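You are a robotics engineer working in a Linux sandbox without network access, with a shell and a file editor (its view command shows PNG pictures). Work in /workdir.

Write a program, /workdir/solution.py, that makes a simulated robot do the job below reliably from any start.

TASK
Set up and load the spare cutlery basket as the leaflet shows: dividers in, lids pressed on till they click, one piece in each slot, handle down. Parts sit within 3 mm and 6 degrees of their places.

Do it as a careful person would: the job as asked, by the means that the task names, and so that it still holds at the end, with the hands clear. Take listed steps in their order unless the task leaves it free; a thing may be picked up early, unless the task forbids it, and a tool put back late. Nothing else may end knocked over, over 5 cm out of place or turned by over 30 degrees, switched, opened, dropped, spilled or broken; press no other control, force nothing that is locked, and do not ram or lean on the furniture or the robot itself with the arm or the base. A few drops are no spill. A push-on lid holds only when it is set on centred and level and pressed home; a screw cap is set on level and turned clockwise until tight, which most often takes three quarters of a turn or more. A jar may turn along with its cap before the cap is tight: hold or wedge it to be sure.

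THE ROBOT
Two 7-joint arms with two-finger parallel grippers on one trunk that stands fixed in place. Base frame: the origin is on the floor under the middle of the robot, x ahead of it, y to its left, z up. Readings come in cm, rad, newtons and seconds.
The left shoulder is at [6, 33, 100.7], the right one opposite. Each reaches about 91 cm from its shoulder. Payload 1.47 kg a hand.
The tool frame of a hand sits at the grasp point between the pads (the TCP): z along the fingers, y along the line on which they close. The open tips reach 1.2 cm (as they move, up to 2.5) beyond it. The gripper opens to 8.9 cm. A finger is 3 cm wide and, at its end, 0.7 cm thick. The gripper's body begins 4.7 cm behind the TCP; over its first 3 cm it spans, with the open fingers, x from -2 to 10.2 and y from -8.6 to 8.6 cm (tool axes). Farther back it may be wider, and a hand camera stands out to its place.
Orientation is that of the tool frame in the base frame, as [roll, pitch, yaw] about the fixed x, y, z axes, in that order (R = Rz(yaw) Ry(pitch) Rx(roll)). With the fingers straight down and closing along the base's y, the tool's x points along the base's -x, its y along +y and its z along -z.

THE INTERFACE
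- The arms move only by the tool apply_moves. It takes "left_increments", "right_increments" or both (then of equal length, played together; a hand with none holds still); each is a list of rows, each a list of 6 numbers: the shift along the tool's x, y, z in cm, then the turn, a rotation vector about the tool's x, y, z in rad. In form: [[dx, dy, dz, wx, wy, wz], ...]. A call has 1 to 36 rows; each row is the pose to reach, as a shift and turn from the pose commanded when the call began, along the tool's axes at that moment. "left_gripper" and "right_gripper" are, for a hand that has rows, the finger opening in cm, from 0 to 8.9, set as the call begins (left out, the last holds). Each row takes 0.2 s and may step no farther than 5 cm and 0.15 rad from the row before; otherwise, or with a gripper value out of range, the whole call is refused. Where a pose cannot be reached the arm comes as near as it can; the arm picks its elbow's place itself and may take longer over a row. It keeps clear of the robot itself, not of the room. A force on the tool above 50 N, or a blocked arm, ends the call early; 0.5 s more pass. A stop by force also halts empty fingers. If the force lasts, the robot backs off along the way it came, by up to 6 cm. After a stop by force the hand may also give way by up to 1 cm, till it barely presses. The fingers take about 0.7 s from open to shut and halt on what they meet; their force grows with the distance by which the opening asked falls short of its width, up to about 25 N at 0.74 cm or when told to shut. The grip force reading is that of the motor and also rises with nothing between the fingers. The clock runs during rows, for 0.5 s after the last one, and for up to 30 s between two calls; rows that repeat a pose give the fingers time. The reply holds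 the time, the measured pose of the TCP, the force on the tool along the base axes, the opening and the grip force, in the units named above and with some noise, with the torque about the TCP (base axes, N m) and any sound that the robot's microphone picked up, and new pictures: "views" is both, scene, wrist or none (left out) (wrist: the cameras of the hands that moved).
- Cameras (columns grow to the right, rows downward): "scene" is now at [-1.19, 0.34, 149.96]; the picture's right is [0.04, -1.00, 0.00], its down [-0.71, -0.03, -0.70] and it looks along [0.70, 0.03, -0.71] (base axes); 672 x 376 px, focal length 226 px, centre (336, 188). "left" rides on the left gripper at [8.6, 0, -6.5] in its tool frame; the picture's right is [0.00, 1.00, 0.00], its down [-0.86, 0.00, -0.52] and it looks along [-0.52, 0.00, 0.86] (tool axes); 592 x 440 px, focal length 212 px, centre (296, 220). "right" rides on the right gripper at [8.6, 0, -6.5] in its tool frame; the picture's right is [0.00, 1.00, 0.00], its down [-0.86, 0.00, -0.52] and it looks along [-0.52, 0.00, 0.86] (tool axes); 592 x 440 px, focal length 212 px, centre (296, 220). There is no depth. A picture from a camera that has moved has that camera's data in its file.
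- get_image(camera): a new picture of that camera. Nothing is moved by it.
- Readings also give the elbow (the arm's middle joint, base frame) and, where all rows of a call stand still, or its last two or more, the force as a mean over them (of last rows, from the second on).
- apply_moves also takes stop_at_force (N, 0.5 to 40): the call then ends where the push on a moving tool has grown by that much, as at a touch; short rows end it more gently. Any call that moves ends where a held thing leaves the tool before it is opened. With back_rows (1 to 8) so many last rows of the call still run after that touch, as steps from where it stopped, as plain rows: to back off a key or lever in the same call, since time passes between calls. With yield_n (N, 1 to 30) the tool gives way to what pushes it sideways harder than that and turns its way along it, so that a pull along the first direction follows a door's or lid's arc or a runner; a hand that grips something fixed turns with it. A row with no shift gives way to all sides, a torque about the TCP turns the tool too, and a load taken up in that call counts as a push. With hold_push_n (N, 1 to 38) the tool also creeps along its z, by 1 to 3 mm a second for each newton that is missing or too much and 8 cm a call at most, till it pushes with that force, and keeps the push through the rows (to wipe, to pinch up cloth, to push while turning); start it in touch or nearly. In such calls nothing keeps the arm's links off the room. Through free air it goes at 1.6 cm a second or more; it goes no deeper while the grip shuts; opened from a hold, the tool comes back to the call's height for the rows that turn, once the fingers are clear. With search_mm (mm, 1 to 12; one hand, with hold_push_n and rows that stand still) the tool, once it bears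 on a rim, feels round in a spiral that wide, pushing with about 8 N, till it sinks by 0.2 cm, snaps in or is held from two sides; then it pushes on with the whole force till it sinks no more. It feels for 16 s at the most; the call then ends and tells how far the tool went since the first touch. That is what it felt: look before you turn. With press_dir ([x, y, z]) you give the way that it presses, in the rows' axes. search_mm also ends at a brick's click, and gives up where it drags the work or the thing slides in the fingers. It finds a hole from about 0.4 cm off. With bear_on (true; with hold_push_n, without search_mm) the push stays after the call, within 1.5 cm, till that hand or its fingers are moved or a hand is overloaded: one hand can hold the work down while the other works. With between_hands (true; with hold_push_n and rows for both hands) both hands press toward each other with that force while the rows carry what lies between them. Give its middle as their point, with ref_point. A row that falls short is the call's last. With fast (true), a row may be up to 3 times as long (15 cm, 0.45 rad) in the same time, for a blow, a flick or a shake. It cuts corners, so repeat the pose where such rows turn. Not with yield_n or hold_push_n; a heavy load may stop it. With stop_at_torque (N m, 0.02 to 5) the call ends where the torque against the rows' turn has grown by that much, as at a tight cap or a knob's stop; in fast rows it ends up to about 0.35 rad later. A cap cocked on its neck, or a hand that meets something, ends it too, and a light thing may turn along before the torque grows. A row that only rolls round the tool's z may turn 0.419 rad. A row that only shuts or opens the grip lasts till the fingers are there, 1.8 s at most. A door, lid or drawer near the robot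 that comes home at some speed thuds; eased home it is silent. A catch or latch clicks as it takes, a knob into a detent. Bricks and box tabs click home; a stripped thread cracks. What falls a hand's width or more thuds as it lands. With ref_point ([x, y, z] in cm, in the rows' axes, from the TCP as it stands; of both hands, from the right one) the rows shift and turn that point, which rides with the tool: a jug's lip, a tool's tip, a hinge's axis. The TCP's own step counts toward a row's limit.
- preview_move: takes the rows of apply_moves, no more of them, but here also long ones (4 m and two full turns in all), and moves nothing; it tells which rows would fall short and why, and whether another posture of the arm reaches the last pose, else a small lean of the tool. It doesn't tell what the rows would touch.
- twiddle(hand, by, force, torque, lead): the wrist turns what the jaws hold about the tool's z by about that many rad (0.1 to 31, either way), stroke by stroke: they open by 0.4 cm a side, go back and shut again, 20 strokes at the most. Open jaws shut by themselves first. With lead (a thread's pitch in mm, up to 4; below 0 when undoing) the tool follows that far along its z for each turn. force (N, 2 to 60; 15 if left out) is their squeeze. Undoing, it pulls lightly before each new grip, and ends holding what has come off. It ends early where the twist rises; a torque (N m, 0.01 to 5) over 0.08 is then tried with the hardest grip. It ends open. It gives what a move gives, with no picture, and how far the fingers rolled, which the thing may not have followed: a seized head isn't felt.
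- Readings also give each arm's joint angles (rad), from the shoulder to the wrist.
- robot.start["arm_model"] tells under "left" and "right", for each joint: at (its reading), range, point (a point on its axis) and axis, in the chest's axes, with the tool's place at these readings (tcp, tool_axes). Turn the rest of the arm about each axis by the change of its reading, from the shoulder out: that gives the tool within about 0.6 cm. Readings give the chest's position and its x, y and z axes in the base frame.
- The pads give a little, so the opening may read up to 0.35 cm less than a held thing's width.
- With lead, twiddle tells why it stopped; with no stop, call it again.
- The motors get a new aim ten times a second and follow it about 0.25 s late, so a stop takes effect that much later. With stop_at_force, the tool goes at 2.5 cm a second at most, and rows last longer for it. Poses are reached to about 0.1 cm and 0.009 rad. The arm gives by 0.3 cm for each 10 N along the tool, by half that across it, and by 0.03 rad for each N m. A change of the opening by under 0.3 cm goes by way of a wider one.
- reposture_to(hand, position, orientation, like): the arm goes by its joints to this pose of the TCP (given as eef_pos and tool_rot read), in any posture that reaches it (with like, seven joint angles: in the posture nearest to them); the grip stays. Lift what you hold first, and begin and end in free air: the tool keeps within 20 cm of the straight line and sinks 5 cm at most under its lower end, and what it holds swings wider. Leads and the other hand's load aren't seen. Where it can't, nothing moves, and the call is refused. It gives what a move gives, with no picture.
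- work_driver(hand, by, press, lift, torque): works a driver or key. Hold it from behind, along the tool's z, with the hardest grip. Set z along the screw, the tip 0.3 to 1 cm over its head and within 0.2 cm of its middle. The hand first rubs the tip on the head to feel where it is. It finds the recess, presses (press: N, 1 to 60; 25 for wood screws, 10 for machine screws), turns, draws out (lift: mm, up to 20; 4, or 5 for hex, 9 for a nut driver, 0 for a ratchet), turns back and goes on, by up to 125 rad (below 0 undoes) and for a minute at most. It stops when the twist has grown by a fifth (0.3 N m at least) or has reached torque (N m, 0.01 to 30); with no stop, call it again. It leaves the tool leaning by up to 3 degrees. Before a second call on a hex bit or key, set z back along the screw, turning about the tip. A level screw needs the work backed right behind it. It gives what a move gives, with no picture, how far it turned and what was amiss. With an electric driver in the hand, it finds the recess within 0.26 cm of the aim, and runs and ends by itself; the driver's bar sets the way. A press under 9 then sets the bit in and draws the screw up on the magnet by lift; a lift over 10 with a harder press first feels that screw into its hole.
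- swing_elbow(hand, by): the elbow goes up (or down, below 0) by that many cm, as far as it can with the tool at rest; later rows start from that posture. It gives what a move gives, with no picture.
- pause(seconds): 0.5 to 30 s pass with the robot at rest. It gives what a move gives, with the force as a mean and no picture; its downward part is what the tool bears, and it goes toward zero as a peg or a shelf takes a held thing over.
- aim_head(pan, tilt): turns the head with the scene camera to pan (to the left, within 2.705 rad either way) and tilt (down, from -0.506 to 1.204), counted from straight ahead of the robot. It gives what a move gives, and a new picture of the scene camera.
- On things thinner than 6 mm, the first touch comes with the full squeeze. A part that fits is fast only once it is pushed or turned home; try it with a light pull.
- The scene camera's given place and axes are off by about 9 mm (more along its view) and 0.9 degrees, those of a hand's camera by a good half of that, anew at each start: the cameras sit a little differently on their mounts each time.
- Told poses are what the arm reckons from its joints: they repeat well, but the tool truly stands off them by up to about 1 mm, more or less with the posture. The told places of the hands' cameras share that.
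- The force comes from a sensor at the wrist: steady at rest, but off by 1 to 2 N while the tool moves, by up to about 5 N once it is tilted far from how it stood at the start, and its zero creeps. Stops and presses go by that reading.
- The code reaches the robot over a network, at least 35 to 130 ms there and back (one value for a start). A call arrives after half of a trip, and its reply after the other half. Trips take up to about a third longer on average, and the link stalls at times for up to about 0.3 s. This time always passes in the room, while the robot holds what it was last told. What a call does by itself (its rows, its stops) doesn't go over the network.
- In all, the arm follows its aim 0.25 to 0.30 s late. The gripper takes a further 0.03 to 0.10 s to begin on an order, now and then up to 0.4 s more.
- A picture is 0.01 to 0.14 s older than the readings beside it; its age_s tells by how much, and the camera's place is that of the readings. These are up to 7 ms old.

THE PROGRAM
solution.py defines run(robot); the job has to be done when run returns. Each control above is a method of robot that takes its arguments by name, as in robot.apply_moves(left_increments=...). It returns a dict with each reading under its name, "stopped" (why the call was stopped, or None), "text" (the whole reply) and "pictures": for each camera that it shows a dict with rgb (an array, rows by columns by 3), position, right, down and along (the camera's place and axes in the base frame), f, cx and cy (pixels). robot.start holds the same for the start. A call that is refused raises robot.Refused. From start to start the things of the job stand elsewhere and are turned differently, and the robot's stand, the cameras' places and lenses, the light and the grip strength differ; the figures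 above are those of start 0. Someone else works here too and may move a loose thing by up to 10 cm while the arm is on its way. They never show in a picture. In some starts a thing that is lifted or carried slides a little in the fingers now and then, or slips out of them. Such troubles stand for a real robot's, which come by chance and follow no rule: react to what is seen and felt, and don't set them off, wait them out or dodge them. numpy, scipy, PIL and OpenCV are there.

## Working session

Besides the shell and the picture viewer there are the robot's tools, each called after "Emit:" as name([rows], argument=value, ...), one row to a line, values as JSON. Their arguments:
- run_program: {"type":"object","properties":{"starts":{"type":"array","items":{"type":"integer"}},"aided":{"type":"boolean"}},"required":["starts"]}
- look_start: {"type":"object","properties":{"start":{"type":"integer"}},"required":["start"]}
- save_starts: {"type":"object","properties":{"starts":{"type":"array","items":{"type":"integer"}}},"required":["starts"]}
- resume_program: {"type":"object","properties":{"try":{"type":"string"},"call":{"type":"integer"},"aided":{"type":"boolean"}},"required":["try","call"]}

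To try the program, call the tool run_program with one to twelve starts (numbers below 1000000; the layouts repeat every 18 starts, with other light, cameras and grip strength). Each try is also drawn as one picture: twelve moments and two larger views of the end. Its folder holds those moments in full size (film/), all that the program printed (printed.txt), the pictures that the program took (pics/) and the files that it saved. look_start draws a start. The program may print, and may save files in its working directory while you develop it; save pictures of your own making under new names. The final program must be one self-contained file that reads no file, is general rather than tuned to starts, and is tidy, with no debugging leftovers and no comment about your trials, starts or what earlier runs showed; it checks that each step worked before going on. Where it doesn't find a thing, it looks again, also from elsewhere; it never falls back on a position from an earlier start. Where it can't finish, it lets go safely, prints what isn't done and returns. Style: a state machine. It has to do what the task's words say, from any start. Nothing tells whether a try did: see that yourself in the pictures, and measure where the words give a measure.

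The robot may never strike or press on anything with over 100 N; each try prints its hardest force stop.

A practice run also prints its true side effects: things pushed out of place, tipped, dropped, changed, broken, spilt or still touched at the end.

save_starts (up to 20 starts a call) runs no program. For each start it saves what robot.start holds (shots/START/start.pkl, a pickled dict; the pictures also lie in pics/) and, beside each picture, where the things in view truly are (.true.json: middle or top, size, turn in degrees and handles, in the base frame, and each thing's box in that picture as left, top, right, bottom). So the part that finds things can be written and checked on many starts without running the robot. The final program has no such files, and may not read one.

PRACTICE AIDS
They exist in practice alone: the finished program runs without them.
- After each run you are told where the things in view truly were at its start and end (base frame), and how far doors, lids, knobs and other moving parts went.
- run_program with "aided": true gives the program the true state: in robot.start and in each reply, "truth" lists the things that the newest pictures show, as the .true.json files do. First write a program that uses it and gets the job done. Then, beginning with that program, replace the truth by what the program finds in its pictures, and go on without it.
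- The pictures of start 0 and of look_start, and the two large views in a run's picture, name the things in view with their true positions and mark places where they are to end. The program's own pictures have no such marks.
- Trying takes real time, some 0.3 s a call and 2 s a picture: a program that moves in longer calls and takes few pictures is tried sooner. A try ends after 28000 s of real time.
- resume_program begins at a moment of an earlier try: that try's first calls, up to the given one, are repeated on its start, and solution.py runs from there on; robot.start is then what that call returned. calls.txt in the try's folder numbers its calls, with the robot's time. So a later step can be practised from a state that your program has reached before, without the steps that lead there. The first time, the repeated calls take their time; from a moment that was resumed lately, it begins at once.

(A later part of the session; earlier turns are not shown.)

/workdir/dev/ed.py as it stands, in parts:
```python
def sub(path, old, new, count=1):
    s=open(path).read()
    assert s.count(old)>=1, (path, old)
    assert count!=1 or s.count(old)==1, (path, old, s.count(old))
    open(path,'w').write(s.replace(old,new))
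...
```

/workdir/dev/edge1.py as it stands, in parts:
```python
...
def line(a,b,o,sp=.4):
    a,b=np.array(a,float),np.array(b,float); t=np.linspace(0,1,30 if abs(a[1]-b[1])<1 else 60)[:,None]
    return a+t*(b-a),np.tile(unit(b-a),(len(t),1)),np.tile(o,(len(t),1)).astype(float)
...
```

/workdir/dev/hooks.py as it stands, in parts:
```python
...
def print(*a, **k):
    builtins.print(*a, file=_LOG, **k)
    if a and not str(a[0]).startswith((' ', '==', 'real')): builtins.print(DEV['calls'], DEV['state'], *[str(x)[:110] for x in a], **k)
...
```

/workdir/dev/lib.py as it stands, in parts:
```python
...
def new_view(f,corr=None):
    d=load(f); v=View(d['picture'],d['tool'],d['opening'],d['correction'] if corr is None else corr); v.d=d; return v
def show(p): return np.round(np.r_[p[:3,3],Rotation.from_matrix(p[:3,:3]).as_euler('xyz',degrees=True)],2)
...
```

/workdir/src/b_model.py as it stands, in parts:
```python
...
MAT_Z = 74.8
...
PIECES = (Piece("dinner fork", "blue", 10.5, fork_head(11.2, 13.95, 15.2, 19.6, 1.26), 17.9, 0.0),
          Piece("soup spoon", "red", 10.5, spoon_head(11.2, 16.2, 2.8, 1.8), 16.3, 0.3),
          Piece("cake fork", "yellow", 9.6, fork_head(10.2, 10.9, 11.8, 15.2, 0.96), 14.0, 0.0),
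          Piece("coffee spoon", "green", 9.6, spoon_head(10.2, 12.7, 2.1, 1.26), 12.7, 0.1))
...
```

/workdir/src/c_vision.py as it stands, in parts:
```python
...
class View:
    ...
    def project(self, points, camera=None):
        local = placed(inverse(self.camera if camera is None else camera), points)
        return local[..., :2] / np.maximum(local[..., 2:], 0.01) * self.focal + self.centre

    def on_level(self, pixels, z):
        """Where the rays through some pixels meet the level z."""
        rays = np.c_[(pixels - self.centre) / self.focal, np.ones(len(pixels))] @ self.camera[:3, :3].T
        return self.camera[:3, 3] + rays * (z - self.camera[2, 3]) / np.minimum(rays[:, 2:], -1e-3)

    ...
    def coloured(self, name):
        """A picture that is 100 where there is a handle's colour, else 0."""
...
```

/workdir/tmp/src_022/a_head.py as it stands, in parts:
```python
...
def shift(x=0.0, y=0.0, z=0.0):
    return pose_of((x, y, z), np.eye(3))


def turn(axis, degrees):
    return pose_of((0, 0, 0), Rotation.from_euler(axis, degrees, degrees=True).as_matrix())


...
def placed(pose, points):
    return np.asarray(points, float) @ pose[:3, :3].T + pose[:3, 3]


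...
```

```bash
cd /workdir && cat src/f_job.py | head -270
```

```text
# ---------------------------------------------------------------- the job

class State(Enum):
    FIND_BASKET = auto()
    CALIBRATE = auto()
    INSPECT = auto()
    SEARCH = auto()
    SURVEY = auto()
    CHOOSE = auto()
    DRAG = auto()
    PICK = auto()
    LAY_DOWN = auto()
    INSERT_DIVIDER = auto()
    SET_LID = auto()
    PRESS_LID = auto()
    HAND_OVER = auto()
    INSERT_PIECE = auto()
    RECOVER = auto()
    FINISH = auto()
    DONE = auto()


# For each step: how often it may go wrong, how often a grip may be set about, and how often the table is searched.
MOST_TROUBLES, MOST_TRIES, MOST_SEARCHES = 7, 14, 3


class Job:
    """The state machine.  Each state has a method of its name, which gives the next state."""

    def __init__(self, robot):
        link = Link(robot)
        self.arms = [Arm(link, "left"), Arm(link, "right")]
        self.bench, self.todo = Bench(), list(STEPS)
        self.parked, self.calibrated = [], []
        self.plan = self.arm = None
        self.troubles, self.tried, self.searches, self.overview = [], [], 0, []

    def run(self, state=State.FIND_BASKET):
        while state is not State.DONE:
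            try:
                state = getattr(self, state.name.lower())()
            except Exception as trouble:
                print(f"{self.todo[0].label if self.todo else 'at the end'}: {trouble}")
                self.troubles.append(trouble)
                state = State.DONE if state is State.FINISH else State.RECOVER

    # ------------------------------------------------------------ helpers

    @property
    def step(self):
        return self.todo[0]

    def other(self, arm):
        return self.arms[arm is self.arms[0]]

    def hands(self):
        return [one for arm in self.arms for one in boxes_at(arm.pose, hand_boxes(arm.opening), 0.15)]

    def lacking(self, kind, parts):
        """Whether fewer of a kind are among these parts than are still needed."""
        return sum(part.kind is kind for part in parts) < sum(step.kind is kind for step in self.todo)

    def go(self, arm, goal):
        """Bring one hand to a pose, with the other out of the way unless it offers a part."""
        other = self.other(arm)
        if not other.load:
            self.park(other)
        self.parked = [side for side in self.parked if side != arm.side]
        arm.travel(goal, [TABLE] + self.bench.obstacles() + boxes_at(other.pose, other.boxes()))

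    def park(self, arm):
        if arm.side not in self.parked:
            other = self.other(arm)
            arm.travel(camera_at((40, 40 * arm.sign, MAT_Z + 39), -40 * arm.sign, 15),
                       [TABLE] + self.bench.obstacles() + boxes_at(other.pose, other.boxes()))
            self.parked.append(arm.side)

    def look_from(self, place, lean=31):
        """A picture from a place, straight down unless the hand leans more, by the hand that gets there best."""
        arms = [arm for arm in self.arms if arm.load] or self.arms
        options = [(arm, camera_at(place, way, lean)) for arm in arms for way in (0, -35 * arm.sign)]
        costs = [arm.linkage.strains(np.array([tool]))[0] + 0.02 * abs(place[1] - 33 * arm.sign)
                 + 0.01 * abs(heading(tool)) for arm, tool in options]
        arm, tool = cheapest(options, costs, "look there")
        if not arm.load:
            arm.open(0.0)
        self.go(arm, tool)
        return arm.look()

    def lid_place(self):
        """Where the lid of this step's bay lies on the basket."""
        return next(part.pose for part in self.bench.fitted
                    if part.kind is LID and abs(part.pose[1, 3] - self.step.place[1, 3]) < 1)

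    def pressing(self, arm, pose):
        """The tool's pose with its finger tips on top of this step's divider or lid, near the middle."""
        top = self.step.kind.top
        presses = [Grip(tool_over(1.5 * np.cos(np.radians(lean)), top + corner_drop(lean), lean), dislike)
                   for lean, dislike in ((20, 0.0), (30, 0.2), (42, 0.6))]
        return pose @ cheapest(presses, grip_costs(arm, pose, presses), "press there").tool

    def step_done(self, pose):
        """Note the part as fitted.  Fallen parts may have leant on it, so they are to be found anew."""
        self.bench.fitted.append(Part(self.todo.pop(0).kind, pose))
        self.bench.loose = [part for part in self.bench.loose if not part.fallen]
        self.troubles, self.tried, self.searches = [], [], 0
        return State.CHOOSE

    # ------------------------------------------------------------ finding

    def find_basket(self):
        middle = np.array((68, -4)) if self.bench.basket is None else self.bench.basket[:2, 3]
        for x, y in middle + ((0, 0), (0, 24), (0, -24), (10, 0), (-10, 0)):
            if self.bench.find_basket(self.look_from((x - 14, y, MAT_Z + 40)), (x, y)):
                if self.arm:
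                    return self.use_load() if self.arm.load else State.INSPECT
                for arm in self.arms:
                    arm.linkage.wall_y = placed(self.bench.home, WALL.pose[:3, 3] + WALL.half)[1]
                return State.CALIBRATE
        raise Trouble("the basket is nowhere to be seen")

    def calibrate(self):
        """Each hand looks at the basket's rim from several sides, to learn how its camera sits."""
        for arm in sorted(self.arms, key=lambda arm: arm.side in self.parked):
            if arm.side in self.calibrated:
                continue
            side = arm.sign
            tools = [camera_at(placed(self.bench.basket, (x, y * side, BASKET.top + z)), way * side, lean)
                     for x, y, z, way, lean in ((-5, 2, 20, 0, 31), (-10, 10, 20, -90, 45),
                                                (-18, 4, 13, -170, -35), (-11, 13, 17, 90, -10))]
            arm.open(0.0)
            views = []
            for tool, strain in zip(tools, arm.linkage.strains(np.array(tools))):
                if np.isfinite(strain):
                    self.go(arm, tool)
                    views.append(arm.look())
            arm.correction, fit = calibrate(views, self.bench.basket)
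            if len(views) < 2 or fit.share < 0.62:
                raise Trouble(f"the {arm.side} camera's pictures of the basket do not agree")
            self.bench.basket = levelled(fit.pose, MAT_Z)
            self.calibrated.append(arm.side)
        return State.SEARCH

    def inspect(self):
        """After trouble, look or feel whether this step's part has come to its place all the same."""
        arm, kind, place = self.arm, self.step.kind, self.step.place
        if kind in PIECES:
            view = self.look_from(placed(self.bench.basket, (place[0, 3] - 20, place[1, 3], 27)), lean=55)
            there = stands_out(view, kind, self.bench.sight_basket(view) @ place)
            return self.step_done(place) if there else State.SEARCH
        tool = self.pressing(arm, self.bench.basket @ place)
        arm.open(0.0)
        self.go(arm, raised(tool, 8))
        arm.move((raised(tool, 1), 0.5), (raised(tool, -1), 0.2), limit=8)
        height = arm.pose[2, 3] - tool[2, 3]
        arm.move((raised(tool, max(height, 0) + 7) @ shift(-5), 3))
        if kind is LID:
            return State.PRESS_LID if -0.5 < height < 1.0 else State.SEARCH
        return self.step_done(place) if abs(height) < 0.45 else State.SEARCH

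    def search(self):
        """Look the table over for loose parts, each time from other places."""
        x, z, y = ((-21, 32, 33), (-12, 38, 26), (-26, 27, 38))[self.searches % 3]
        bench, wanted, parts = self.bench, self.step.kind, []
        self.searches, self.overview = self.searches + 1, []
        stretches = [(y, 33), (0, 0), (-y, -33)]
        for camera_y, middle_y in stretches[::-1] if "left" in self.parked else stretches:
            self.overview.append(self.look_from(placed(bench.home, (x, camera_y, z))))
            centre, size = placed(bench.home, (-8, middle_y, 0))[:2], (24, 26 if middle_y else 16)
            for kind in {step.kind for step in self.todo}:
                poses = find_parts(self.overview[-1], kind, centre, size, bench.loaded_basket())
                parts += [Part(kind, pose) for pose in poses if is_new(Part(kind, pose), parts)]
        covered = [part for part in bench.loose if part.kind is not wanted and self.lacking(part.kind, parts)
                   and is_new(part, parts)]
        if wanted not in PIECES and len(self.troubles) > 1 and self.tried:
            parts = [part for part in parts if part.kind is not wanted or is_new(part, [self.plan.part])]
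        bench.note_loose(parts + covered)
        return State.SURVEY if wanted not in PIECES and self.lacking(wanted, parts) else State.CHOOSE

    def survey(self):
        """Look from several sides at grey that no known part explains: a missing part may have fallen there."""
        bench, kind = self.bench, self.step.kind
        for x, y, _ in stray_spots(self.overview, bench.obstacles(), bench.worktop)[:2]:
            views = []
            for ahead, aside, lean in ((0, 14, 20), (-7, 0, 20), (8, 0, 0), (0, -14, 20)):
                with suppress(NoWay):
                    views.append(self.look_from((x + ahead, y + aside, MAT_Z + 24), lean))
            pose = find_fallen(views, kind, (x, y), bench.obstacles(), bench.worktop) if len(views) > 1 else None
            if pose is not None:
                bench.loose.insert(0, Part(kind, pose))
            if not self.lacking(kind, bench.loose):
                break
        return State.CHOOSE

    # ------------------------------------------------------------ taking a part

    def choose(self):
        """Settle the part, arm and grip for the next step."""
        if not self.todo or len(self.tried) >= MOST_TRIES:
            return State.FINISH
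        kind = self.step.kind
        if self.lacking(kind, self.bench.loose) and self.searches < MOST_SEARCHES:
            return State.SEARCH
        if not any(part.kind is kind for part in self.bench.loose):
            raise Trouble(f"no loose {kind.name} is to be seen")
        plan = plan_step(self.bench, self.arms, self.step, self.tried)
        if np.isinf(plan.cost):
            return State.DRAG
        self.plan, self.arm, plan.arm.heard = plan, plan.arm, ""
        return State.PICK

    def drag(self):
        """With shut finger tips on its face, pull a part that no grip can reach to where there is more room."""
        part = max((part for part in self.bench.loose if part.kind is self.step.kind), key=lambda part: part.fallen)
        arm, tool, pull = plan_drag(self.bench, self.arms, part)
        self.plan, self.arm = Plan(0, arm, part), arm
        self.tried.append(tool)
        arm.open(0.0)
        self.go(arm, raised(tool, 8))
        arm.move((raised(tool, 3), 2.5))
        if arm.move((raised(tool, 1), 0.4), (raised(tool, -0.6), 0.2), limit=3):
            arm.move((pull @ arm.pose, 0.4), push=4)
        arm.move((raised(arm.pose, 8), 3))
        return State.SEARCH

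    def pick(self):
        """Look at the part again from just above, then take it.  Wide open fingers first feel for the mat."""
        arm, part, kind = self.arm, self.plan.part, self.step.kind
        planned = settled(part.pose) @ turn("z", self.plan.flip)
        grip = kind.grips(planned)[self.plan.grip]
        self.tried.append(planned @ grip.tool)
        arm.open(grip.opening)
        self.go(arm, backed(planned @ grip.tool, 9))
        part.pose = self.bench.sight_loose(arm.look(), part, planned)
        grip = kind.grips(part.pose)[self.plan.grip]
        crowded = np.isinf(approach_cost(kind, part.pose, grip, self.bench.obstacles(but=part)))
        if crowded or apart(part.pose, planned)[1] > 15:
            return State.CHOOSE
        tool, feeling = part.pose @ grip.tool, grip.sink > 0.3
        arm.move((backed(tool, 3), 3))
        touched = arm.move((backed(tool, 0.6), 0.5), (backed(tool, -(grip.sink + 0.35) * feeling), 0.2), limit=4)
        if touched:
            short = (arm.pose - tool)[:3, 3] @ (backed(tool, 1) - tool)[:3, 3] + grip.sink
            if short > grip.slack:
                raise Trouble(f"the fingers met something above the {kind.name}")
            tool = backed(tool, short - 0.6 * grip.sink + 0.05)
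        if touched or feeling:
            arm.move((tool, 1))
        arm.close(Part(kind, inverse(tool) @ part.pose), grip)
        self.bench.loose.remove(part)
        if kind is DIVIDER and not part.fallen:
            self.bench.stands.append(part.pose)
        if kind in PIECES and arm.opening < grip.width:
            # It lay on its side: laid down askew, it will topple flat.
            arm.roll_load(30)
            self.plan = self.plan._replace(relay=True)
        arm.move((raised(tool, 2), 1), (raised(tool, 6), 2.5))
        return self.use_load()

    def use_load(self):
        """The state that goes on with the part in the hand."""
        if self.plan.relay:
            return State.LAY_DOWN
        if not self.arm.grip.last:
            return State.HAND_OVER
        return {DIVIDER: State.INSERT_DIVIDER, LID: State.SET_LID}.get(self.step.kind, State.INSERT_PIECE)

    def lay_down(self):
        """Put the part down, to be taken by the other hand or anew by the same one."""
        self.set_aside(self.arm, self.other(self.plan.arm) if self.plan.relay else self.plan.arm)
```

```bash
cd /workdir && cat src/f_job.py | tail -n +271; diff src/b_model.py tmp/src_022/b_model.py; diff src/c_vision.py tmp/src_022/c_vision.py
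```

```text
        return State.CHOOSE

    def set_aside(self, arm, taker):
        """Set the load down for the taker.  A divider that does not stand there is to be found anew."""
        kind, opening, spot = arm.load.kind, arm.grip.opening, plan_spot(self.bench, arm, taker)
        tool = arm.setting_down(spot)
        self.go(arm, raised(tool, 6))
        arm.move((raised(tool, 2), 2.5))
        arm.move((raised(tool, 0.6), 0.3), (raised(tool, -1), 0.15), limit=3)
        arm.open(opening)
        if kind is DIVIDER and Part(kind, spot).fallen:
            self.searches = 0
        else:
            self.bench.loose.insert(0, Part(kind, spot))
        arm.move((raised(tool, 8), 3))

    def hand_over(self):
        """One hand offers the part over the mat, and the other takes it with a grip for putting it in."""
        giver, taker = self.arm, self.other(self.arm)
        cost, grip, offer = plan_passing(self.bench, giver, giver.grip, taker, self.step)
        if np.isinf(cost):
            raise NoWay("there is no way to hand the part over")
        self.go(giver, giver.holding_at(offer))
        taker.open(grip.opening)
        self.go(taker, offer @ grip.tool @ shift(z=-5.5))
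        for leeway in (1.0, 1.0, 1.4, 2.0):
            self.sight_offer(giver, taker)
            tool = giver.pose @ giver.load.pose @ grip.tool
            distance, angle = apart(tool, offer @ grip.tool)
            if distance < leeway and angle < 4 * leeway:
                break
            giver.move((giver.holding_at(offer), 1.5))
        else:
            raise Trouble("the part does not stay as it is offered")
        taker.move((tool @ shift(z=-3.5), 2))
        if taker.move((tool, 0.5), limit=4):
            raise Trouble("the fingers met the offered part")
        taker.close(Part(giver.load.kind, inverse(grip.tool)), grip)
        self.arm = taker
        giver.open(giver.grip.opening)
        giver.move((backed(giver.pose, 6) @ shift(z=-1), 2.5))
        return self.use_load()

    def sight_offer(self, giver, taker):
        """Measure how the offered part sits in the giver's fingers."""
        if giver.load.kind is DIVIDER:
            giver.match_divider(giver.look(), (0.4, 0.05, 0.5, 5, 12, 1))
        else:
            views, hands = (giver.look(), taker.look()), self.hands()
            against_mat = views[1].camera[2, 2] < 0
            giver.match_load(views, (1.5, 0.6, 24, 0), hands, head=against_mat)
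            giver.sight_load(views[:1], (0.15, 0.2, 0.1, 0.5, 0.5, 0.7), hands, 6.0)
            if against_mat:
                with suppress(Trouble):
                    giver.sight_load(views[1:], (0.15, 0.2, 0.1, 0.3, 1.5, 0.3), hands, 10.0, giver.load.kind.head)

    # ------------------------------------------------------------ dividers and lids

    def insert_divider(self):
        """Hold the divider over its grooves, where the other hand sees how it sits, and feel it in.

        Both cameras see the basket, by which the one's picture is brought in line with the other's.
        """
        arm, watcher, place = self.arm, self.other(self.arm), self.step.place
        mouth = BASKET.top - BASKET.floor
        above = raised(self.bench.basket @ place, mouth + 3.5)
        self.go(arm, arm.holding_at(above))
        tools = [above @ turn("z", way * watcher.sign) @ camera_at((-17, 0, 13), 0, lean)
                 for way in (-90, -70, -55) for lean in (60, 72)]
        self.go(watcher, cheapest(tools, watcher.linkage.strains(np.array(tools)), "see the divider's face"))
        for aside in ((0, 0), (0.12, 0), (-0.12, 0), (0, 0.12), (0, -0.12)):
            view, screens = watcher.look(), self.hands() + arm.load.boxes(arm.pose, 0.15)
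            watched = self.bench.sight_basket(view, screens)
            basket = self.bench.sight_basket(arm.look(), screens)
            view.camera = levelled(basket, 0) @ inverse(levelled(watched, 0)) @ view.camera
            arm.match_divider(view, (1, 0, 1, 0, 7, 0))
            seat = arm.holding_at(basket @ shift(*aside) @ place)
            arm.move((raised(seat, mouth + 2), 2), (raised(seat, mouth + 0.5), 1))
            if not arm.move((raised(seat, mouth - 1.2), 0.15), limit=4):
                break
            arm.move((raised(seat, mouth + 3.5), 1))
        else:
            raise Trouble("the divider does not go into its grooves")
        arm.move((raised(seat, 0.6), 0.5), (raised(seat, -0.4), 0.15), limit=6)
        if arm.pose[2, 3] > seat[2, 3] + 2:
            raise Trouble("the divider sticks half way")
        arm.open(arm.grip.opening)
        arm.move((raised(seat, 8), 3))
        view = arm.look()
        goal = self.bench.sight_basket(view) @ place
        fit = refine([view], goal, DIVIDER, (0.1, 0.3, 0.3, 0.1, 2, 2), reach=4.0, pivot=shift(z=DIVIDER.top))
        if fit.share < 0.4 or apart(fit.pose, goal)[0] > 0.5:
            raise Trouble("the divider is not seen in its grooves")
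        return self.step_done(place)

    def set_lid(self):
        """Lower the lid over its two pegs; if it comes to rest on top of them, lift it and aim anew."""
        arm, place = self.arm, self.step.place
        self.go(arm, raised(arm.holding_at(self.bench.basket @ place), 3.5))
        for aside in ((0, 0), (0, 0), (0, 0), (0.25, 0), (-0.25, 0), (0, 0.25), (0, -0.25)):
            view = arm.look()
            arm.sight_load([view], (0.4, 0.2, 0.3, 1, 5, 1))
            basket = self.bench.sight_basket(view, arm.load.boxes(arm.pose, 0.15))
            seat = arm.holding_at(basket @ shift(*aside) @ place)
            distance, angle = apart(arm.pose, raised(seat, 3.2))
            if distance < 0.9 and angle < 2.5:
                arm.move((raised(seat, 1.3), 1))
                arm.move((raised(seat, -0.3), 0.1), limit=5)
                if arm.pose[2, 3] < seat[2, 3] + 0.5:
                    break
            arm.move((raised(seat, 3), 1))
        else:
            raise Trouble("the lid does not go over its pegs")
        arm.open(arm.grip.opening)
        arm.move((raised(seat, 7), 3))
        return State.PRESS_LID

    def press_lid(self):
        """Press on the lid's middle, beside the slot, till it clicks."""
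        arm, place = self.arm, self.step.place
        basket, lid, share = self.bench.sight_lid(arm.look(), place)
        if share < 0.5 or np.linalg.norm((lid - place)[:2, 3]) > 0.35:
            raise Trouble("the lid is not seen over its pegs")
        tool = self.pressing(arm, basket @ place)
        arm.move((raised(tool, 4), 3), grip=2.6)
        for force in (20, 30):
            arm.move((raised(tool, 0.9), 2))
            arm.move((raised(tool, -1.5), 0.12), limit=force)
            if "snap" in arm.heard or "click" in arm.heard:
                break
        else:
            raise Trouble("the lid did not click")
        arm.move((raised(tool, 7) @ shift(-5), 3))
        _, lid, share = self.bench.sight_lid(arm.look(), place)
        if share < 0.5 or apart(lid, place)[0] > 0.35:
            raise Trouble("the lid is not home")
        return self.step_done(shift(*lid[:2, 3], BASKET.top))

    # ------------------------------------------------------------ cutlery

    def insert_piece(self):
        """Lower the handle into its slot leaning, one corner first; draw that to the walls and right it."""
        arm, kind, along = self.arm, self.step.kind, self.step.place[0, 3]
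        slot = shift(along, 0, BASKET.floor - BASKET.top) @ turn("y", -90)
        corner = shift(along - kind.half_thickness, -kind.width / 2, LID.top)

        def holding(x, y, z, lean=1.0):
            """The tool's pose for the handle's corner this far from its place in the slot's mouth."""
            leaning = corner @ shift(x, y, z) @ turn("y", -14 * lean) @ turn("x", 10 * lean) @ inverse(corner)
            return arm.holding_at(lid @ leaning @ raised(slot, MOUTH))

        lid = self.bench.basket @ self.lid_place()
        self.go(arm, holding(-10.5 - along, 0, 3.5))
        view = arm.look()
        arm.sight_hanging(view)
        if shows_back(view, arm.pose @ arm.load.pose, kind):
            arm.roll_load(180)
            return State.LAY_DOWN
        self.bench.sight_basket(view, arm.load.boxes(arm.pose, 0.15))
        basket = self.bench.basket
        lid = basket @ self.lid_place()
        arm.move((holding(LID.slots[-1] - along, 0.35, 3.3), 2.5), (holding(0.33, 0.35, 1.8), 1.5))
        for x in (0.33, 0.33, 0.33, 0.0, 0.6):
            view = arm.look()
            arm.sight_hanging(view)
            lid, share = refine([view], basket @ self.lid_place(), LID, (0.15, 0.15, 0.01, 0.01, 0.01, 0.5),
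                                arm.load.boxes(arm.pose, 0.15) + self.bench.standing(basket), 5.0)
            if share < 0.4:
                raise Displaced("the slot is not where it was")
            distance, angle = apart(arm.pose, holding(0.33, 0.35, 1.8))
            if distance < 1.2 and angle < 4:
                if arm.move((holding(x, 0.35, 0.7), 0.4), (holding(x, 0.35, -1.0), 0.1), limit=2.5):
                    arm.feel_load(0.8 * (arm.pose - holding(x, 0.35, -0.19))[2, 3], view)
                z = (arm.pose - holding(x, 0.35, 0))[2, 3]
                righting = [(holding(-0.2, -0.2, z - 0.6 * part, 1 - part), 2) for part in (0.25, 0.5, 0.75, 1)]
                if not arm.move((holding(-0.2, -0.2, z), 0.15), *righting, (holding(0, 0, z - 1.4, 0), 0.3), limit=7):
                    break
                arm.move((raised(arm.pose, 2), 0.5))
            arm.move((holding(0.33, 0.35, 1.8), 1.5))
        else:
            raise Trouble("the handle does not go into its slot")
        seat, opening = arm.holding_at(lid @ slot), kind.head.width + 1.0
        hand, standing = skin(hand_boxes(opening), 0.4), self.bench.standing(basket)
        height = next((height for height in np.arange(0.2, 4, 0.25)
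                       if clearance(placed(raised(seat, height), hand), standing) > 0.4), 4.0)
        arm.move((raised(seat, height), 0.5), limit=5)
        if arm.pose[2, 3] > seat[2, 3] + height + 2:
            raise Trouble("the handle sticks in its slot")
        arm.open(opening)
        arm.move((arm.pose @ shift(z=-4), 2), (raised(arm.pose @ shift(z=-6), 2), 2.5))
        view = arm.look()
        if not stands_out(view, kind, self.bench.sight_basket(view) @ self.lid_place() @ slot):
            raise Trouble("the piece is not seen in its slot")
        return self.step_done(self.lid_place() @ slot)

    # ------------------------------------------------------------ trouble, and the end

    def clear_hands(self):
        for arm in sorted(self.arms, key=lambda arm: bool(arm.load)):
            if arm.side not in self.parked:
                arm.back_off()

    def recover(self):
        """Get the hands clear and take stock anew.  A load is put down, or by turns taken on by another way."""
        if len(self.troubles) > MOST_TROUBLES:
            return State.FINISH
        self.clear_hands()
        if not (self.arm and self.arm.load) or isinstance(self.troubles[-1], Displaced):
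            return State.FIND_BASKET
        blocked = [isinstance(trouble, NoWay) for trouble in self.troubles]
        if blocked[-1] and sum(blocked) % 2:
            self.park(self.arm)
            return self.use_load()
        return State.LAY_DOWN

    def finish(self):
        undone = [step.label for step in self.todo]
        print("Not done: " + ", ".join(undone) if undone else "The basket is set up and loaded.")
        if self.troubles:
            with suppress(Trouble):
                self.clear_hands()
        for arm in self.arms:
            try:
                if arm.load:
                    self.set_aside(arm, arm)
                self.park(arm)
            except Trouble as trouble:
                print(f"The {arm.side} hand stays where it is: {trouble}")
        return State.DONE


def run(robot):
    Job(robot).run()
108,109c108,109
< # A part's pattern is 1 on its top face or its handle, which lies at the height top, and -1 on what is
< # darker or of another colour beside it.
---
> # A grey part's pattern is 1 on its pale top face, which lies at the height top, and -1 on what is darker
> # beside it.
251,252c251
<     width, half_thickness, flips = 1.35, 0.45, (0,)
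<     top = 1.4
---
>     width, half_thickness, on_rails, flips = 1.35, 0.45, 1.4, (0,)
263c262
<         self.holder = [box((x - 0.3, x + 0.3), (-2.7, 2.7), (-self.top, -thick)) for x in (1.3, handle + 0.7)]
---
>         self.holder = [box((x - 0.3, x + 0.3), (-2.7, 2.7), (-self.on_rails, -thick)) for x in (1.3, handle + 0.7)]
266,269d264
< 
<     def pattern(self, x, y):
<         half = self.handle / 2
<         return 1.0 * within(x, y, half - 0.4, 0.45) - (within(x, y, half + 1.2, 1.9) & ~within(x, y, half + 0.5, 1.2))
52c52
<         """A picture that is 100 where there is a handle's colour, else 0."""
---
>         """The pixels that have a handle's colour."""
58c58
<         return np.float32(100) * (amount > np.maximum(0.35 * cv2.dilate(amount, np.ones((9, 9))), 11))
---
>         return amount > np.maximum(0.35 * cv2.dilate(amount, np.ones((9, 9))), 11)
257,258c257,258
<     """Where a part's pattern lies in a stretch of the table, as (likeness, pose), best first."""
<     cell, spacing = 0.15 if kind is DIVIDER else 0.25, 1.5 if kind in PIECES else 3.0
---
>     """Where a grey part's pattern lies in a stretch of the table, as (likeness, pose), best first."""
>     cell = 0.15 if kind is DIVIDER else 0.25
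264c264
<     image = sample(view.coloured(kind.tint) if kind in PIECES else view.tint("grey"), view.project(points)) * mask
---
>     image = sample(view.tint("grey"), view.project(points)) * mask
287c287
<     peaks = np.argwhere((best > 0.4) & (best == cv2.dilate(best, np.ones((int(spacing / cell) + 1,) * 2))))
---
>     peaks = np.argwhere((best > 0.4) & (best == cv2.dilate(best, np.ones((int(3 / cell) + 1,) * 2))))
299a300,315
> def find_handles(view, piece):
>     """Rough poses of the pieces of one kind that lie on the table, by the colour of their handles."""
>     z = MAT_Z + piece.on_rails
>     count, labels = cv2.connectedComponents(view.coloured(piece.tint).astype(np.uint8))
>     poses = []
>     for label in 1 + np.flatnonzero(np.bincount(labels.ravel(), minlength=count)[1:] > 60):
>         points = view.on_level(np.argwhere(labels == label)[:, ::-1].astype(float), z)[:, :2]
>         along, across = np.linalg.eigh(np.cov(points.T))[1].T[::-1]
>         (start, end), (left, right) = (np.percentile(points @ axis, (0.5, 99.5)) for axis in (along, across))
>         if 0.8 < (end - start) / piece.handle < 1.2 and 0.7 < right - left < 2.6:
>             middle = along * (start + end) / 2 + across * (left + right) / 2
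>             poses.append(shift(*middle, z) @ turn("z", np.degrees(np.arctan2(along[1], along[0])))
>                          @ shift(-piece.handle / 2))
>     return poses
> 
> 
340,341c356
<         guesses = scan(view, kind, centre, size, range(0, 180, 5))[:12]
<         for pose in [pose @ shift(-kind.handle / 2, 0, kind.top) for _, pose in guesses] + hints:
---
>         for pose in find_handles(view, kind) + hints:
```

```bash
cd /workdir && cp tmp/src_022/b_model.py tmp/src_022/c_vision.py src/ && cat dev/ed.py && cat tmp/f1.py && cat > tmp/e35.py <<'EOF'
import sys; sys.path.insert(0,'dev')
from ed import *
sub(C, '''def find_handles(view, piece):
    """Rough poses of the pieces of one kind that lie on the table, by the colour of their handles."""
    z = MAT_Z + piece.on_rails
    count, labels = cv2.connectedComponents(view.coloured(piece.tint).astype(np.uint8))
    poses = []
    for label in 1 + np.flatnonzero(np.bincount(labels.ravel(), minlength=count)[1:] > 60):
        points = view.on_level(np.argwhere(labels == label)[:, ::-1].astype(float), z)[:, :2]
        along, across = np.linalg.eigh(np.cov(points.T))[1].T[::-1]
        (start, end), (left, right) = (np.percentile(points @ axis, (0.5, 99.5)) for axis in (along, across))
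        if 0.8 < (end - start) / piece.handle < 1.2 and 0.7 < right - left < 2.6:
            middle = along * (start + end) / 2 + across * (left + right) / 2
            poses.append(shift(*middle, z) @ turn("z", np.degrees(np.arctan2(along[1], along[0])))
                         @ shift(-piece.handle / 2))
    return poses
''', '''def strips(points, width=1.7):
    """The two or three straight strips that a patch of points is made of, the fullest first."""
    angles = np.radians(np.arange(0, 180, 3))
    offsets = np.c_[np.cos(angles), np.sin(angles)] @ points.T
    left, found = np.ones(len(points), bool), []
    while left.mean() > 0.2 and len(found) < 3:
        ranked = np.sort(offsets[:, left], axis=1)
        counts = np.array([np.searchsorted(row, row + width) - np.arange(len(row)) for row in ranked])
        way, first = np.unravel_index(counts.argmax(), counts.shape)
        inside = np.abs(offsets[way] - ranked[way, first:first + counts.max()].mean()) < width / 2
        found.append(points[inside])
        left &= ~inside
    return found


def handle_on(points, piece):
    """A list with the pose of the piece whose handle these points (x, y) make up; empty if they are not so shaped."""
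    along, across = np.linalg.eigh(np.cov(points.T))[1].T[::-1]
    (start, end), (left, right) = (np.percentile(points @ axis, (0.5, 99.5)) for axis in (along, across))
    middle = shift(*along * (start + end) / 2 + across * (left + right) / 2, MAT_Z + piece.on_rails)
    pose = middle @ turn("z", np.degrees(np.arctan2(along[1], along[0]))) @ shift(-piece.handle / 2)
    return [pose] if 0.8 < (end - start) / piece.handle < 1.2 and 0.7 < right - left < 2.6 else []


def find_handles(view, piece):
    """Rough poses of the pieces of one kind that lie on the table, by the colour of their handles, which may touch."""
    count, labels = cv2.connectedComponents(view.coloured(piece.tint).astype(np.uint8))
    poses = []
    for label in 1 + np.flatnonzero(np.bincount(labels.ravel(), minlength=count)[1:] > 60):
        points = view.on_level(np.argwhere(labels == label)[:, ::-1].astype(float), MAT_Z + piece.on_rails)[:, :2]
        whole = handle_on(points, piece)
        if not whole and 15 < cv2.contourArea(cv2.convexHull(points.astype(np.float32))) < 200:
            poses += [pose for strip in strips(points) if len(strip) > 60 for pose in handle_on(strip, piece)]
        poses += whole
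    return poses
''')
EOF
python3 tmp/e35.py && python3 dev/build.py && export OMP_NUM_THREADS=1 && time python3 tmp/f1.py 'runs/022*/v*search*' 0 14
```

```text
def sub(path, old, new, count=1):
    s=open(path).read()
    assert s.count(old)>=1, (path, old)
    assert count!=1 or s.count(old)==1, (path, old, s.count(old))
    open(path,'w').write(s.replace(old,new))
def between(path, start, end, new):
    s=open(path).read()
    i=s.index(start); j=s.index(end,i) if end else len(s)
    open(path,'w').write(s[:i]+new+s[j:])
A,B,C,D,E,F,H=['/workdir/'+x for x in ('src/a_head.py','src/b_model.py','src/c_vision.py','src/d_arm.py','src/e_bench.py','src/f_job.py','dev/hooks.py')]
import sys; sys.path.insert(0,'dev')
from lib import *
import lib
OLD={}
for f in sorted(glob.glob('/workdir/tmp/src_022/[abc]*.py')): exec(compile(open(f).read(),f,'exec'),OLD)
def unpackfit(o): return [Part({k.name:k for k in (DIVIDER,LID,*PIECES)}[p[1]],p[2]) for p in o[1]]
fs=sorted(glob.glob(sys.argv[1]))[int(sys.argv[2])::int(sys.argv[3])]
tn=to=0; n=0; same=0
for f in fs:
    v=new_view(f); d=v.d; ov=OLD['View'](d['picture'],d['tool'],d['opening'],d['correction'])
    b=Bench(); b.basket=d['basket']; b.fitted=unpackfit(d['fitted']); home=d['home']
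    y=placed(inverse(home),v.camera[:3,3])[1]; my=0 if abs(y)<10 else 33*np.sign(y)
    centre,size=placed(home,(-8,my,0))[:2],(24,26 if my else 16)
    for k,ok in zip(PIECES,OLD['PIECES']):
        t=time.time(); new=find_parts(v,k,centre,size,b.loaded_basket()); tn+=time.time()-t
        t=time.time(); old=OLD['find_parts'](ov,ok,centre,size,b.loaded_basket()); to+=time.time()-t
        def tr(p):
            m=placed(p,(k.length/2,0,0)); T=[t for t in d['truth'] if k.name in t['name']]
            if not T: return '?'
            t=min(T,key=lambda t:np.linalg.norm(t['centre']-m)); return f"T {np.round(t['centre']-m,1)} yaw {t['yaw']} tilt {t['tilt']}"
        for p in new:
            if not any(np.less(apart(p,o),(0.6,4)).all() for o in old): print(f[5:],k.name,'NEW',show(p)[[0,1,2,5]],tr(p),flush=True)
            else: same+=1
        for p in old:
            if not any(np.less(apart(p,o),(0.6,4)).all() for o in new): print(f[5:],k.name,'LOST',show(p)[[0,1,2,5]],tr(p),flush=True)
    n+=1
print(n,'views',same,'same; s per view new',tn/n,'old',to/n)
2038 lines
022_start200/v1043_search_l.pkl soup spoon NEW [51.29 22.61 76.19 26.26] T [-0.1  0.1  0.1] yaw -64.0 tilt 88
022_start204/v0752_search_r.pkl coffee spoon NEW [ 46.11 -42.1   76.2   31.84] T [-0.4 -0.3  0. ] yaw 124.0 tilt 99
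022_start204/v0814_search_r.pkl coffee spoon NEW [ 46.06 -42.16  76.2   31.97] T [-0.3 -0.3  0. ] yaw 124.0 tilt 99
39 views 77 same; s per view new 0.3363415155655298 old 0.3216383579449776
real	0m26.454s
user	0m26.296s
sys	0m0.284s
```

```bash
cd /workdir && export OMP_NUM_THREADS=1 && (timeout 550 python3 tmp/f1.py 'runs/022*/v*search*' 1 2 > tmp/o1.txt &  timeout 550 python3 tmp/f1.py 'runs/019*/v*search*' 0 1 > tmp/o2.txt; wait); cat tmp/o1.txt tmp/o2.txt
```

```text
022_start200/v0926_search_l.pkl soup spoon NEW [51.28 22.6  76.19 26.55] T [-0.1  0.1  0.1] yaw -64.0 tilt 88
022_start200/v0944_search_l.pkl soup spoon NEW [51.4  22.46 76.19 26.76] T [-0.2  0.2  0.1] yaw -64.0 tilt 88
022_start200/v0976_search_l.pkl soup spoon NEW [51.3  22.68 76.21 25.03] T [-0.2  0.2  0.1] yaw -64.0 tilt 88
022_start200/v1009_search_l.pkl soup spoon NEW [51.32 22.63 76.19 26.36] T [-0.1  0.1  0.1] yaw -64.0 tilt 88
022_start200/v1041_search_l.pkl soup spoon NEW [51.31 22.5  76.2  26.29] T [-0.1  0.2  0.1] yaw -64.0 tilt 88
022_start200/v1055_search_l.pkl soup spoon NEW [51.33 22.7  76.21 24.94] T [-0.2  0.2  0.1] yaw -64.0 tilt 88
022_start200/v1077_search_l.pkl soup spoon NEW [51.31 22.64 76.19 26.21] T [-0.1  0.1  0.1] yaw -64.0 tilt 88
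022_start200/v1106_search_l.pkl soup spoon NEW [51.33 22.56 76.2  26.22] T [-0.2  0.1  0.1] yaw -64.0 tilt 88
022_start200/v1134_search_l.pkl soup spoon NEW [51.34 22.68 76.21 24.97] T [-0.3  0.2  0.1] yaw -64.0 tilt 88
022_start204/v0616_search_r.pkl coffee spoon NEW [ 46.03 -42.17  76.19  31.96] T [-0.3 -0.3  0. ] yaw 124.0 tilt 99
022_start204/v0631_search_r.pkl coffee spoon NEW [ 45.18 -42.64  76.19  31.41] T [0.5 0.2 0. ] yaw 124.0 tilt 99
022_start204/v0681_search_r.pkl coffee spoon NEW [ 45.7  -42.54  76.19  32.96] T [0.1 0.  0. ] yaw 124.0 tilt 99
022_start204/v0706_search_r.pkl coffee spoon NEW [ 46.1  -42.13  76.2   31.83] T [-0.4 -0.3  0. ] yaw 124.0 tilt 99
022_start204/v0737_search_r.pkl coffee spoon NEW [ 45.17 -42.61  76.19  31.16] T [0.5 0.3 0. ] yaw 124.0 tilt 99
022_start204/v0768_search_r.pkl coffee spoon NEW [ 45.71 -42.59  76.18  33.31] T [0.1 0.  0. ] yaw 124.0 tilt 99
022_start204/v0799_search_r.pkl coffee spoon NEW [ 46.04 -42.1   76.19  31.45] T [-0.4 -0.3  0. ] yaw 124.0 tilt 99
022_start204/v0816_search_r.pkl coffee spoon NEW [ 45.69 -42.58  76.18  33.  ] T [0.1 0.1 0. ] yaw 124.0 tilt 99
022_start204/v0842_search_r.pkl coffee spoon NEW [ 46.03 -42.11  76.2   31.78] T [-0.3 -0.3  0. ] yaw 124.0 tilt 99
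022_start204/v0875_search_r.pkl coffee spoon NEW [ 45.14 -42.55  76.19  31.03] T [0.5 0.2 0. ] yaw 124.0 tilt 99
022_start204/v0908_search_r.pkl coffee spoon NEW [ 45.67 -42.54  76.19  32.82] T [0.1 0.  0. ] yaw 124.0 tilt 99
022_start204/v0941_search_r.pkl coffee spoon NEW [ 46.   -42.14  76.2   31.75] T [-0.3 -0.3  0. ] yaw 124.0 tilt 99
273 views 552 same; s per view new 0.41931218454689334 old 0.40002648472349284
87 views 314 same; s per view new 0.4830997456079242 old 0.4808612034238618
```

```bash
cd /workdir && export OMP_NUM_THREADS=1 && cat dev/lib.py && cat > tmp/f2.py <<'EOF'
import sys; sys.path.insert(0,'dev')
from lib import *
ims=[]
for f,k in (('runs/022_start200/v1043_search_l.pkl',PIECES[1]),('runs/022_start204/v0752_search_r.pkl',PIECES[3])):
    v=new_view(f); d=v.d
    im=np.asarray(d['picture']['rgb']).copy()
    hs=find_handles(v,k); print([show(h)[[0,1,5]] for h in hs])
    c=v.project(placed(hs[0],[(5,0,0)]))[0].astype(int)
    im=cv2.resize(im,None,fx=4,fy=4,interpolation=cv2.INTER_CUBIC)
    for h in hs:
        p=v.project(placed(h,[(0,0,0),(k.handle,0,0)]))*4+1.5
        cv2.line(im,tuple(p[0].astype(int).tolist()),tuple(p[1].astype(int).tolist()),(255,255,255),1)
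    im=cv2.copyMakeBorder(im,400,400,400,400,0)
    ims.append(im[c[1]*4:c[1]*4+800,c[0]*4:c[0]*4+800])
cv2.imwrite('tmp/f2.png',np.hstack(ims)[...,::-1])
EOF
python3 tmp/f2.py
```

```text
import sys,glob,pickle,os,json,time
sys.path.insert(0,'/workdir/dev')
for f in sorted(glob.glob('/workdir/src/*.py')): exec(compile(open(f).read(),f,'exec'))
from PIL import Image, ImageDraw
np.set_printoptions(suppress=True,linewidth=200,precision=3)
def stack(ims,out,c=1):
    w=max(i.width for i in ims);h=max(i.height for i in ims)
    W=Image.new('RGB',(w*c,h*((len(ims)+c-1)//c)))
    for k,i in enumerate(ims): W.paste(i,((k%c)*w,(k//c)*h))
    W.save(out)
def load(f): return pickle.load(open(glob.glob(f)[0],'rb'))
def tool_of(r,h): return pose_of(r[h+'_eef_pos'],Rotation.from_euler('xyz',r[h+'_tool_rot']).as_matrix())
def old_view(f,corr=np.eye(4)):
    d=load(f); h=d['cam']; return View(d,pose_of(*d[h+'_pose']),d[h+'_w'],corr)
def new_view(f,corr=None):
    d=load(f); v=View(d['picture'],d['tool'],d['opening'],d['correction'] if corr is None else corr); v.d=d; return v
def show(p): return np.round(np.r_[p[:3,3],Rotation.from_matrix(p[:3,:3]).as_euler('xyz',degrees=True)],2)
def draw(view,items,scale=1,crop=None,label='',screens=()):
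    im=Image.fromarray(view.rgb.astype(np.uint8)).resize((592*scale,440*scale),Image.BICUBIC); dr=ImageDraw.Draw(im)
    for pose,shape in items:
        e=shape.edges(placed(inverse(pose),view.camera[:3,3])); uv=(view.project(placed(pose,e.points))+.5)*scale
        for u,v in uv: dr.rectangle([u-.5,v-.5,u+.5,v+.5],fill=(255,0,255))
        P,px,n,_=match_edges(view,view.camera,pose,shape,screens,1.3)
        for u,v in (px+.5)*scale: dr.rectangle([u-.5,v-.5,u+.5,v+.5],fill=(0,255,0))
    if crop: im=im.crop(tuple(int(c*scale) for c in crop))
    ImageDraw.Draw(im).text((3,3),label,fill=(255,255,0)); return im
def linkages(i=6):
    s=load(f'/workdir/shots/{i}/start.pkl'); ch=pose_of(s['chest position'],np.transpose(s['chest axes']))
    return {h:Linkage(s['arm_model'][h],ch) for h in ('left','right')}
[array([  60.67,   27.15, -155.21])]
[array([  53.83,  -37.33, -147.93])]
```

View /workdir/tmp/f2.png

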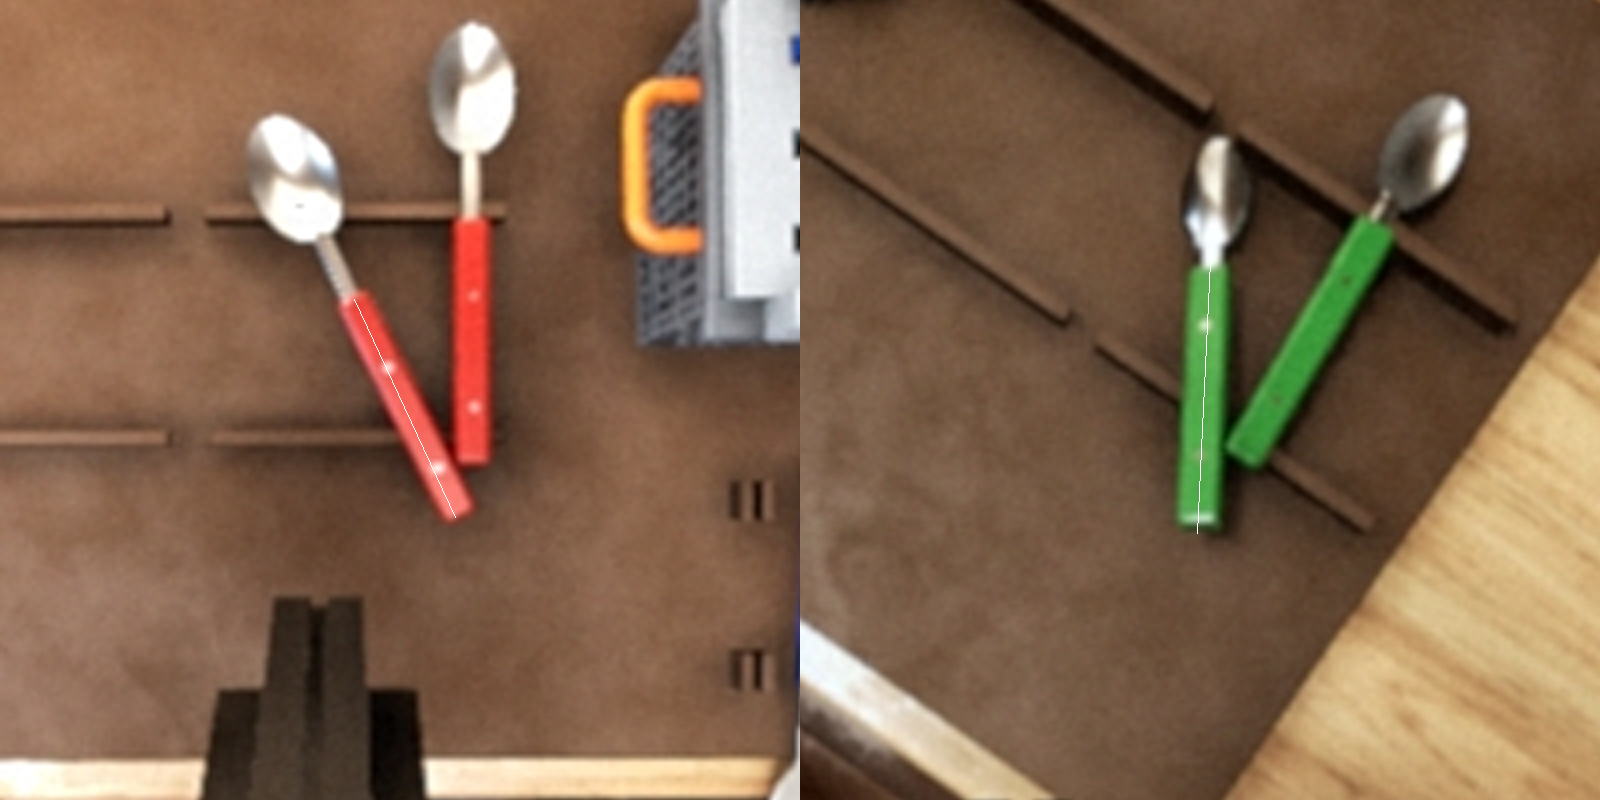

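```bash
cd /workdir && export OMP_NUM_THREADS=1 && cat > tmp/e36.py <<'EOF'
import sys; sys.path.insert(0,'dev')
from ed import *
sub(C, '''        inside = np.abs(offsets[way] - ranked[way, first:first + counts.max()].mean()) < width / 2
        found.append(points[inside])
        left &= ~inside
''','''        aside = np.abs(offsets[way] - ranked[way, first:first + counts.max()].mean())
        found.append(points[left & (aside < width / 2)])
        left &= aside > width / 2 + 0.2
''')
EOF
python3 tmp/e36.py && python3 tmp/f2.py; (timeout 550 python3 tmp/f1.py 'runs/022*/v*search*' 0 4 > tmp/o1.txt &  timeout 550 python3 tmp/f1.py 'runs/022*/v*search*' 2 4 > tmp/o2.txt; wait); cat tmp/o1.txt tmp/o2.txt
```

```text
[array([  60.9 ,   27.17, -156.51])]
[array([  54.57,  -37.11, -150.97])]
022_start200/v0928_search_l.pkl soup spoon NEW [51.28 22.64 76.21 24.91] T [-0.2  0.3  0.1] yaw -64.0 tilt 88
022_start200/v0993_search_l.pkl soup spoon NEW [51.34 22.59 76.2  25.82] T [-0.2  0.2  0.1] yaw -64.0 tilt 88
022_start200/v1043_search_l.pkl soup spoon NEW [51.29 22.61 76.19 26.3 ] T [-0.1  0.1  0.1] yaw -64.0 tilt 88
022_start200/v1091_search_l.pkl soup spoon NEW [51.32 22.7  76.21 24.94] T [-0.2  0.2  0.1] yaw -64.0 tilt 88
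022_start200/v1149_search_l.pkl soup spoon NEW [51.33 22.53 76.2  26.11] T [-0.2  0.2  0.1] yaw -64.0 tilt 88
022_start204/v0679_search_r.pkl coffee spoon NEW [ 46.06 -42.11  76.2   31.39] T [-0.4 -0.2  0. ] yaw 124.0 tilt 99
022_start204/v0752_search_r.pkl coffee spoon NEW [ 46.31 -42.    76.2   31.8 ] T [-0.6 -0.4  0. ] yaw 124.0 tilt 99
022_start204/v0830_search_r.pkl coffee spoon NEW [ 45.2  -42.65  76.19  31.73] T [0.5 0.3 0. ] yaw 124.0 tilt 99
022_start204/v0858_search_r.pkl coffee spoon NEW [ 45.67 -42.49  76.19  32.4 ] T [0.1 0.  0. ] yaw 124.0 tilt 99
137 views 268 same; s per view new 0.38711612764066156 old 0.3734208180086456
022_start200/v0913_search_l.pkl soup spoon NEW [51.3  22.54 76.2  26.34] T [-0.1  0.1  0.1] yaw -64.0 tilt 88
022_start200/v0960_search_l.pkl soup spoon NEW [51.29 22.64 76.19 26.22] T [-0.1  0.1  0.1] yaw -64.0 tilt 88
022_start200/v1025_search_l.pkl soup spoon NEW [51.26 22.7  76.21 24.93] T [-0.2  0.2  0.1] yaw -64.0 tilt 88
022_start200/v1064_search_l.pkl soup spoon NEW [51.29 22.55 76.2  26.12] T [-0.1  0.2  0.1] yaw -64.0 tilt 88
022_start200/v1120_search_l.pkl soup spoon NEW [51.32 22.6  76.19 26.46] T [-0.1  0.1  0.1] yaw -64.0 tilt 88
022_start204/v0695_search_r.pkl coffee spoon NEW [ 45.21 -42.53  76.19  30.79] T [0.4 0.2 0. ] yaw 124.0 tilt 99
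022_start204/v0784_search_r.pkl coffee spoon NEW [ 45.14 -42.58  76.19  31.15] T [0.5 0.2 0. ] yaw 124.0 tilt 99
022_start204/v0814_search_r.pkl coffee spoon NEW [ 46.05 -42.15  76.2   31.56] T [-0.4 -0.2  0. ] yaw 124.0 tilt 99
022_start204/v0891_search_r.pkl coffee spoon NEW [ 45.98 -42.1   76.19  31.46] T [-0.3 -0.3  0. ] yaw 124.0 tilt 99
136 views 273 same; s per view new 0.4082979770267711 old 0.3994325189029469
```

```bash
cd /workdir && export OMP_NUM_THREADS=1 && cat > tmp/f3.py <<'EOF'
import sys; sys.path.insert(0,'dev')
from lib import *
for f,k in (('runs/022_start200/v1043_search_l.pkl',PIECES[1]),('runs/022_start204/v0752_search_r.pkl',PIECES[3])):
    view=new_view(f); piece=k
    count, labels = cv2.connectedComponents(view.coloured(piece.tint).astype(np.uint8))
    for label in 1 + np.flatnonzero(np.bincount(labels.ravel(), minlength=count)[1:] > 60):
        points = view.on_level(np.argwhere(labels == label)[:, ::-1].astype(float), MAT_Z + piece.on_rails)[:, :2]
        print(len(points),points.mean(0),cv2.contourArea(cv2.convexHull(points.astype(np.float32))))
        for s in strips(points):
            along, across = np.linalg.eigh(np.cov(s.T))[1].T[::-1]
            print('   ',len(s),along,[np.ptp(np.percentile(s @ axis, (0.5, 99.5))) for axis in (along, across)])
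EOF
python3 tmp/f3.py
```

```text
210 [72.418 -1.631] 6.031880627575049
    203 [-0.478  0.878] [np.float64(4.22448310698578), np.float64(1.6403674939136152)]
1274 [57.318 23.483] 56.699321580435935
    677 [-1.     0.022] [np.float64(13.118941439820304), np.float64(1.7382372306118867)]
    524 [-0.917 -0.399] [np.float64(10.32583134274519), np.float64(1.6966941343064361)]
1546 [ 51.666 -40.869] 45.142726593818225
    948 [-0.999 -0.038] [np.float64(12.50206794117019), np.float64(1.7112466531343458)]
    535 [-0.874 -0.485] [np.float64(7.685700456244657), np.float64(1.7300209432515743)]
```

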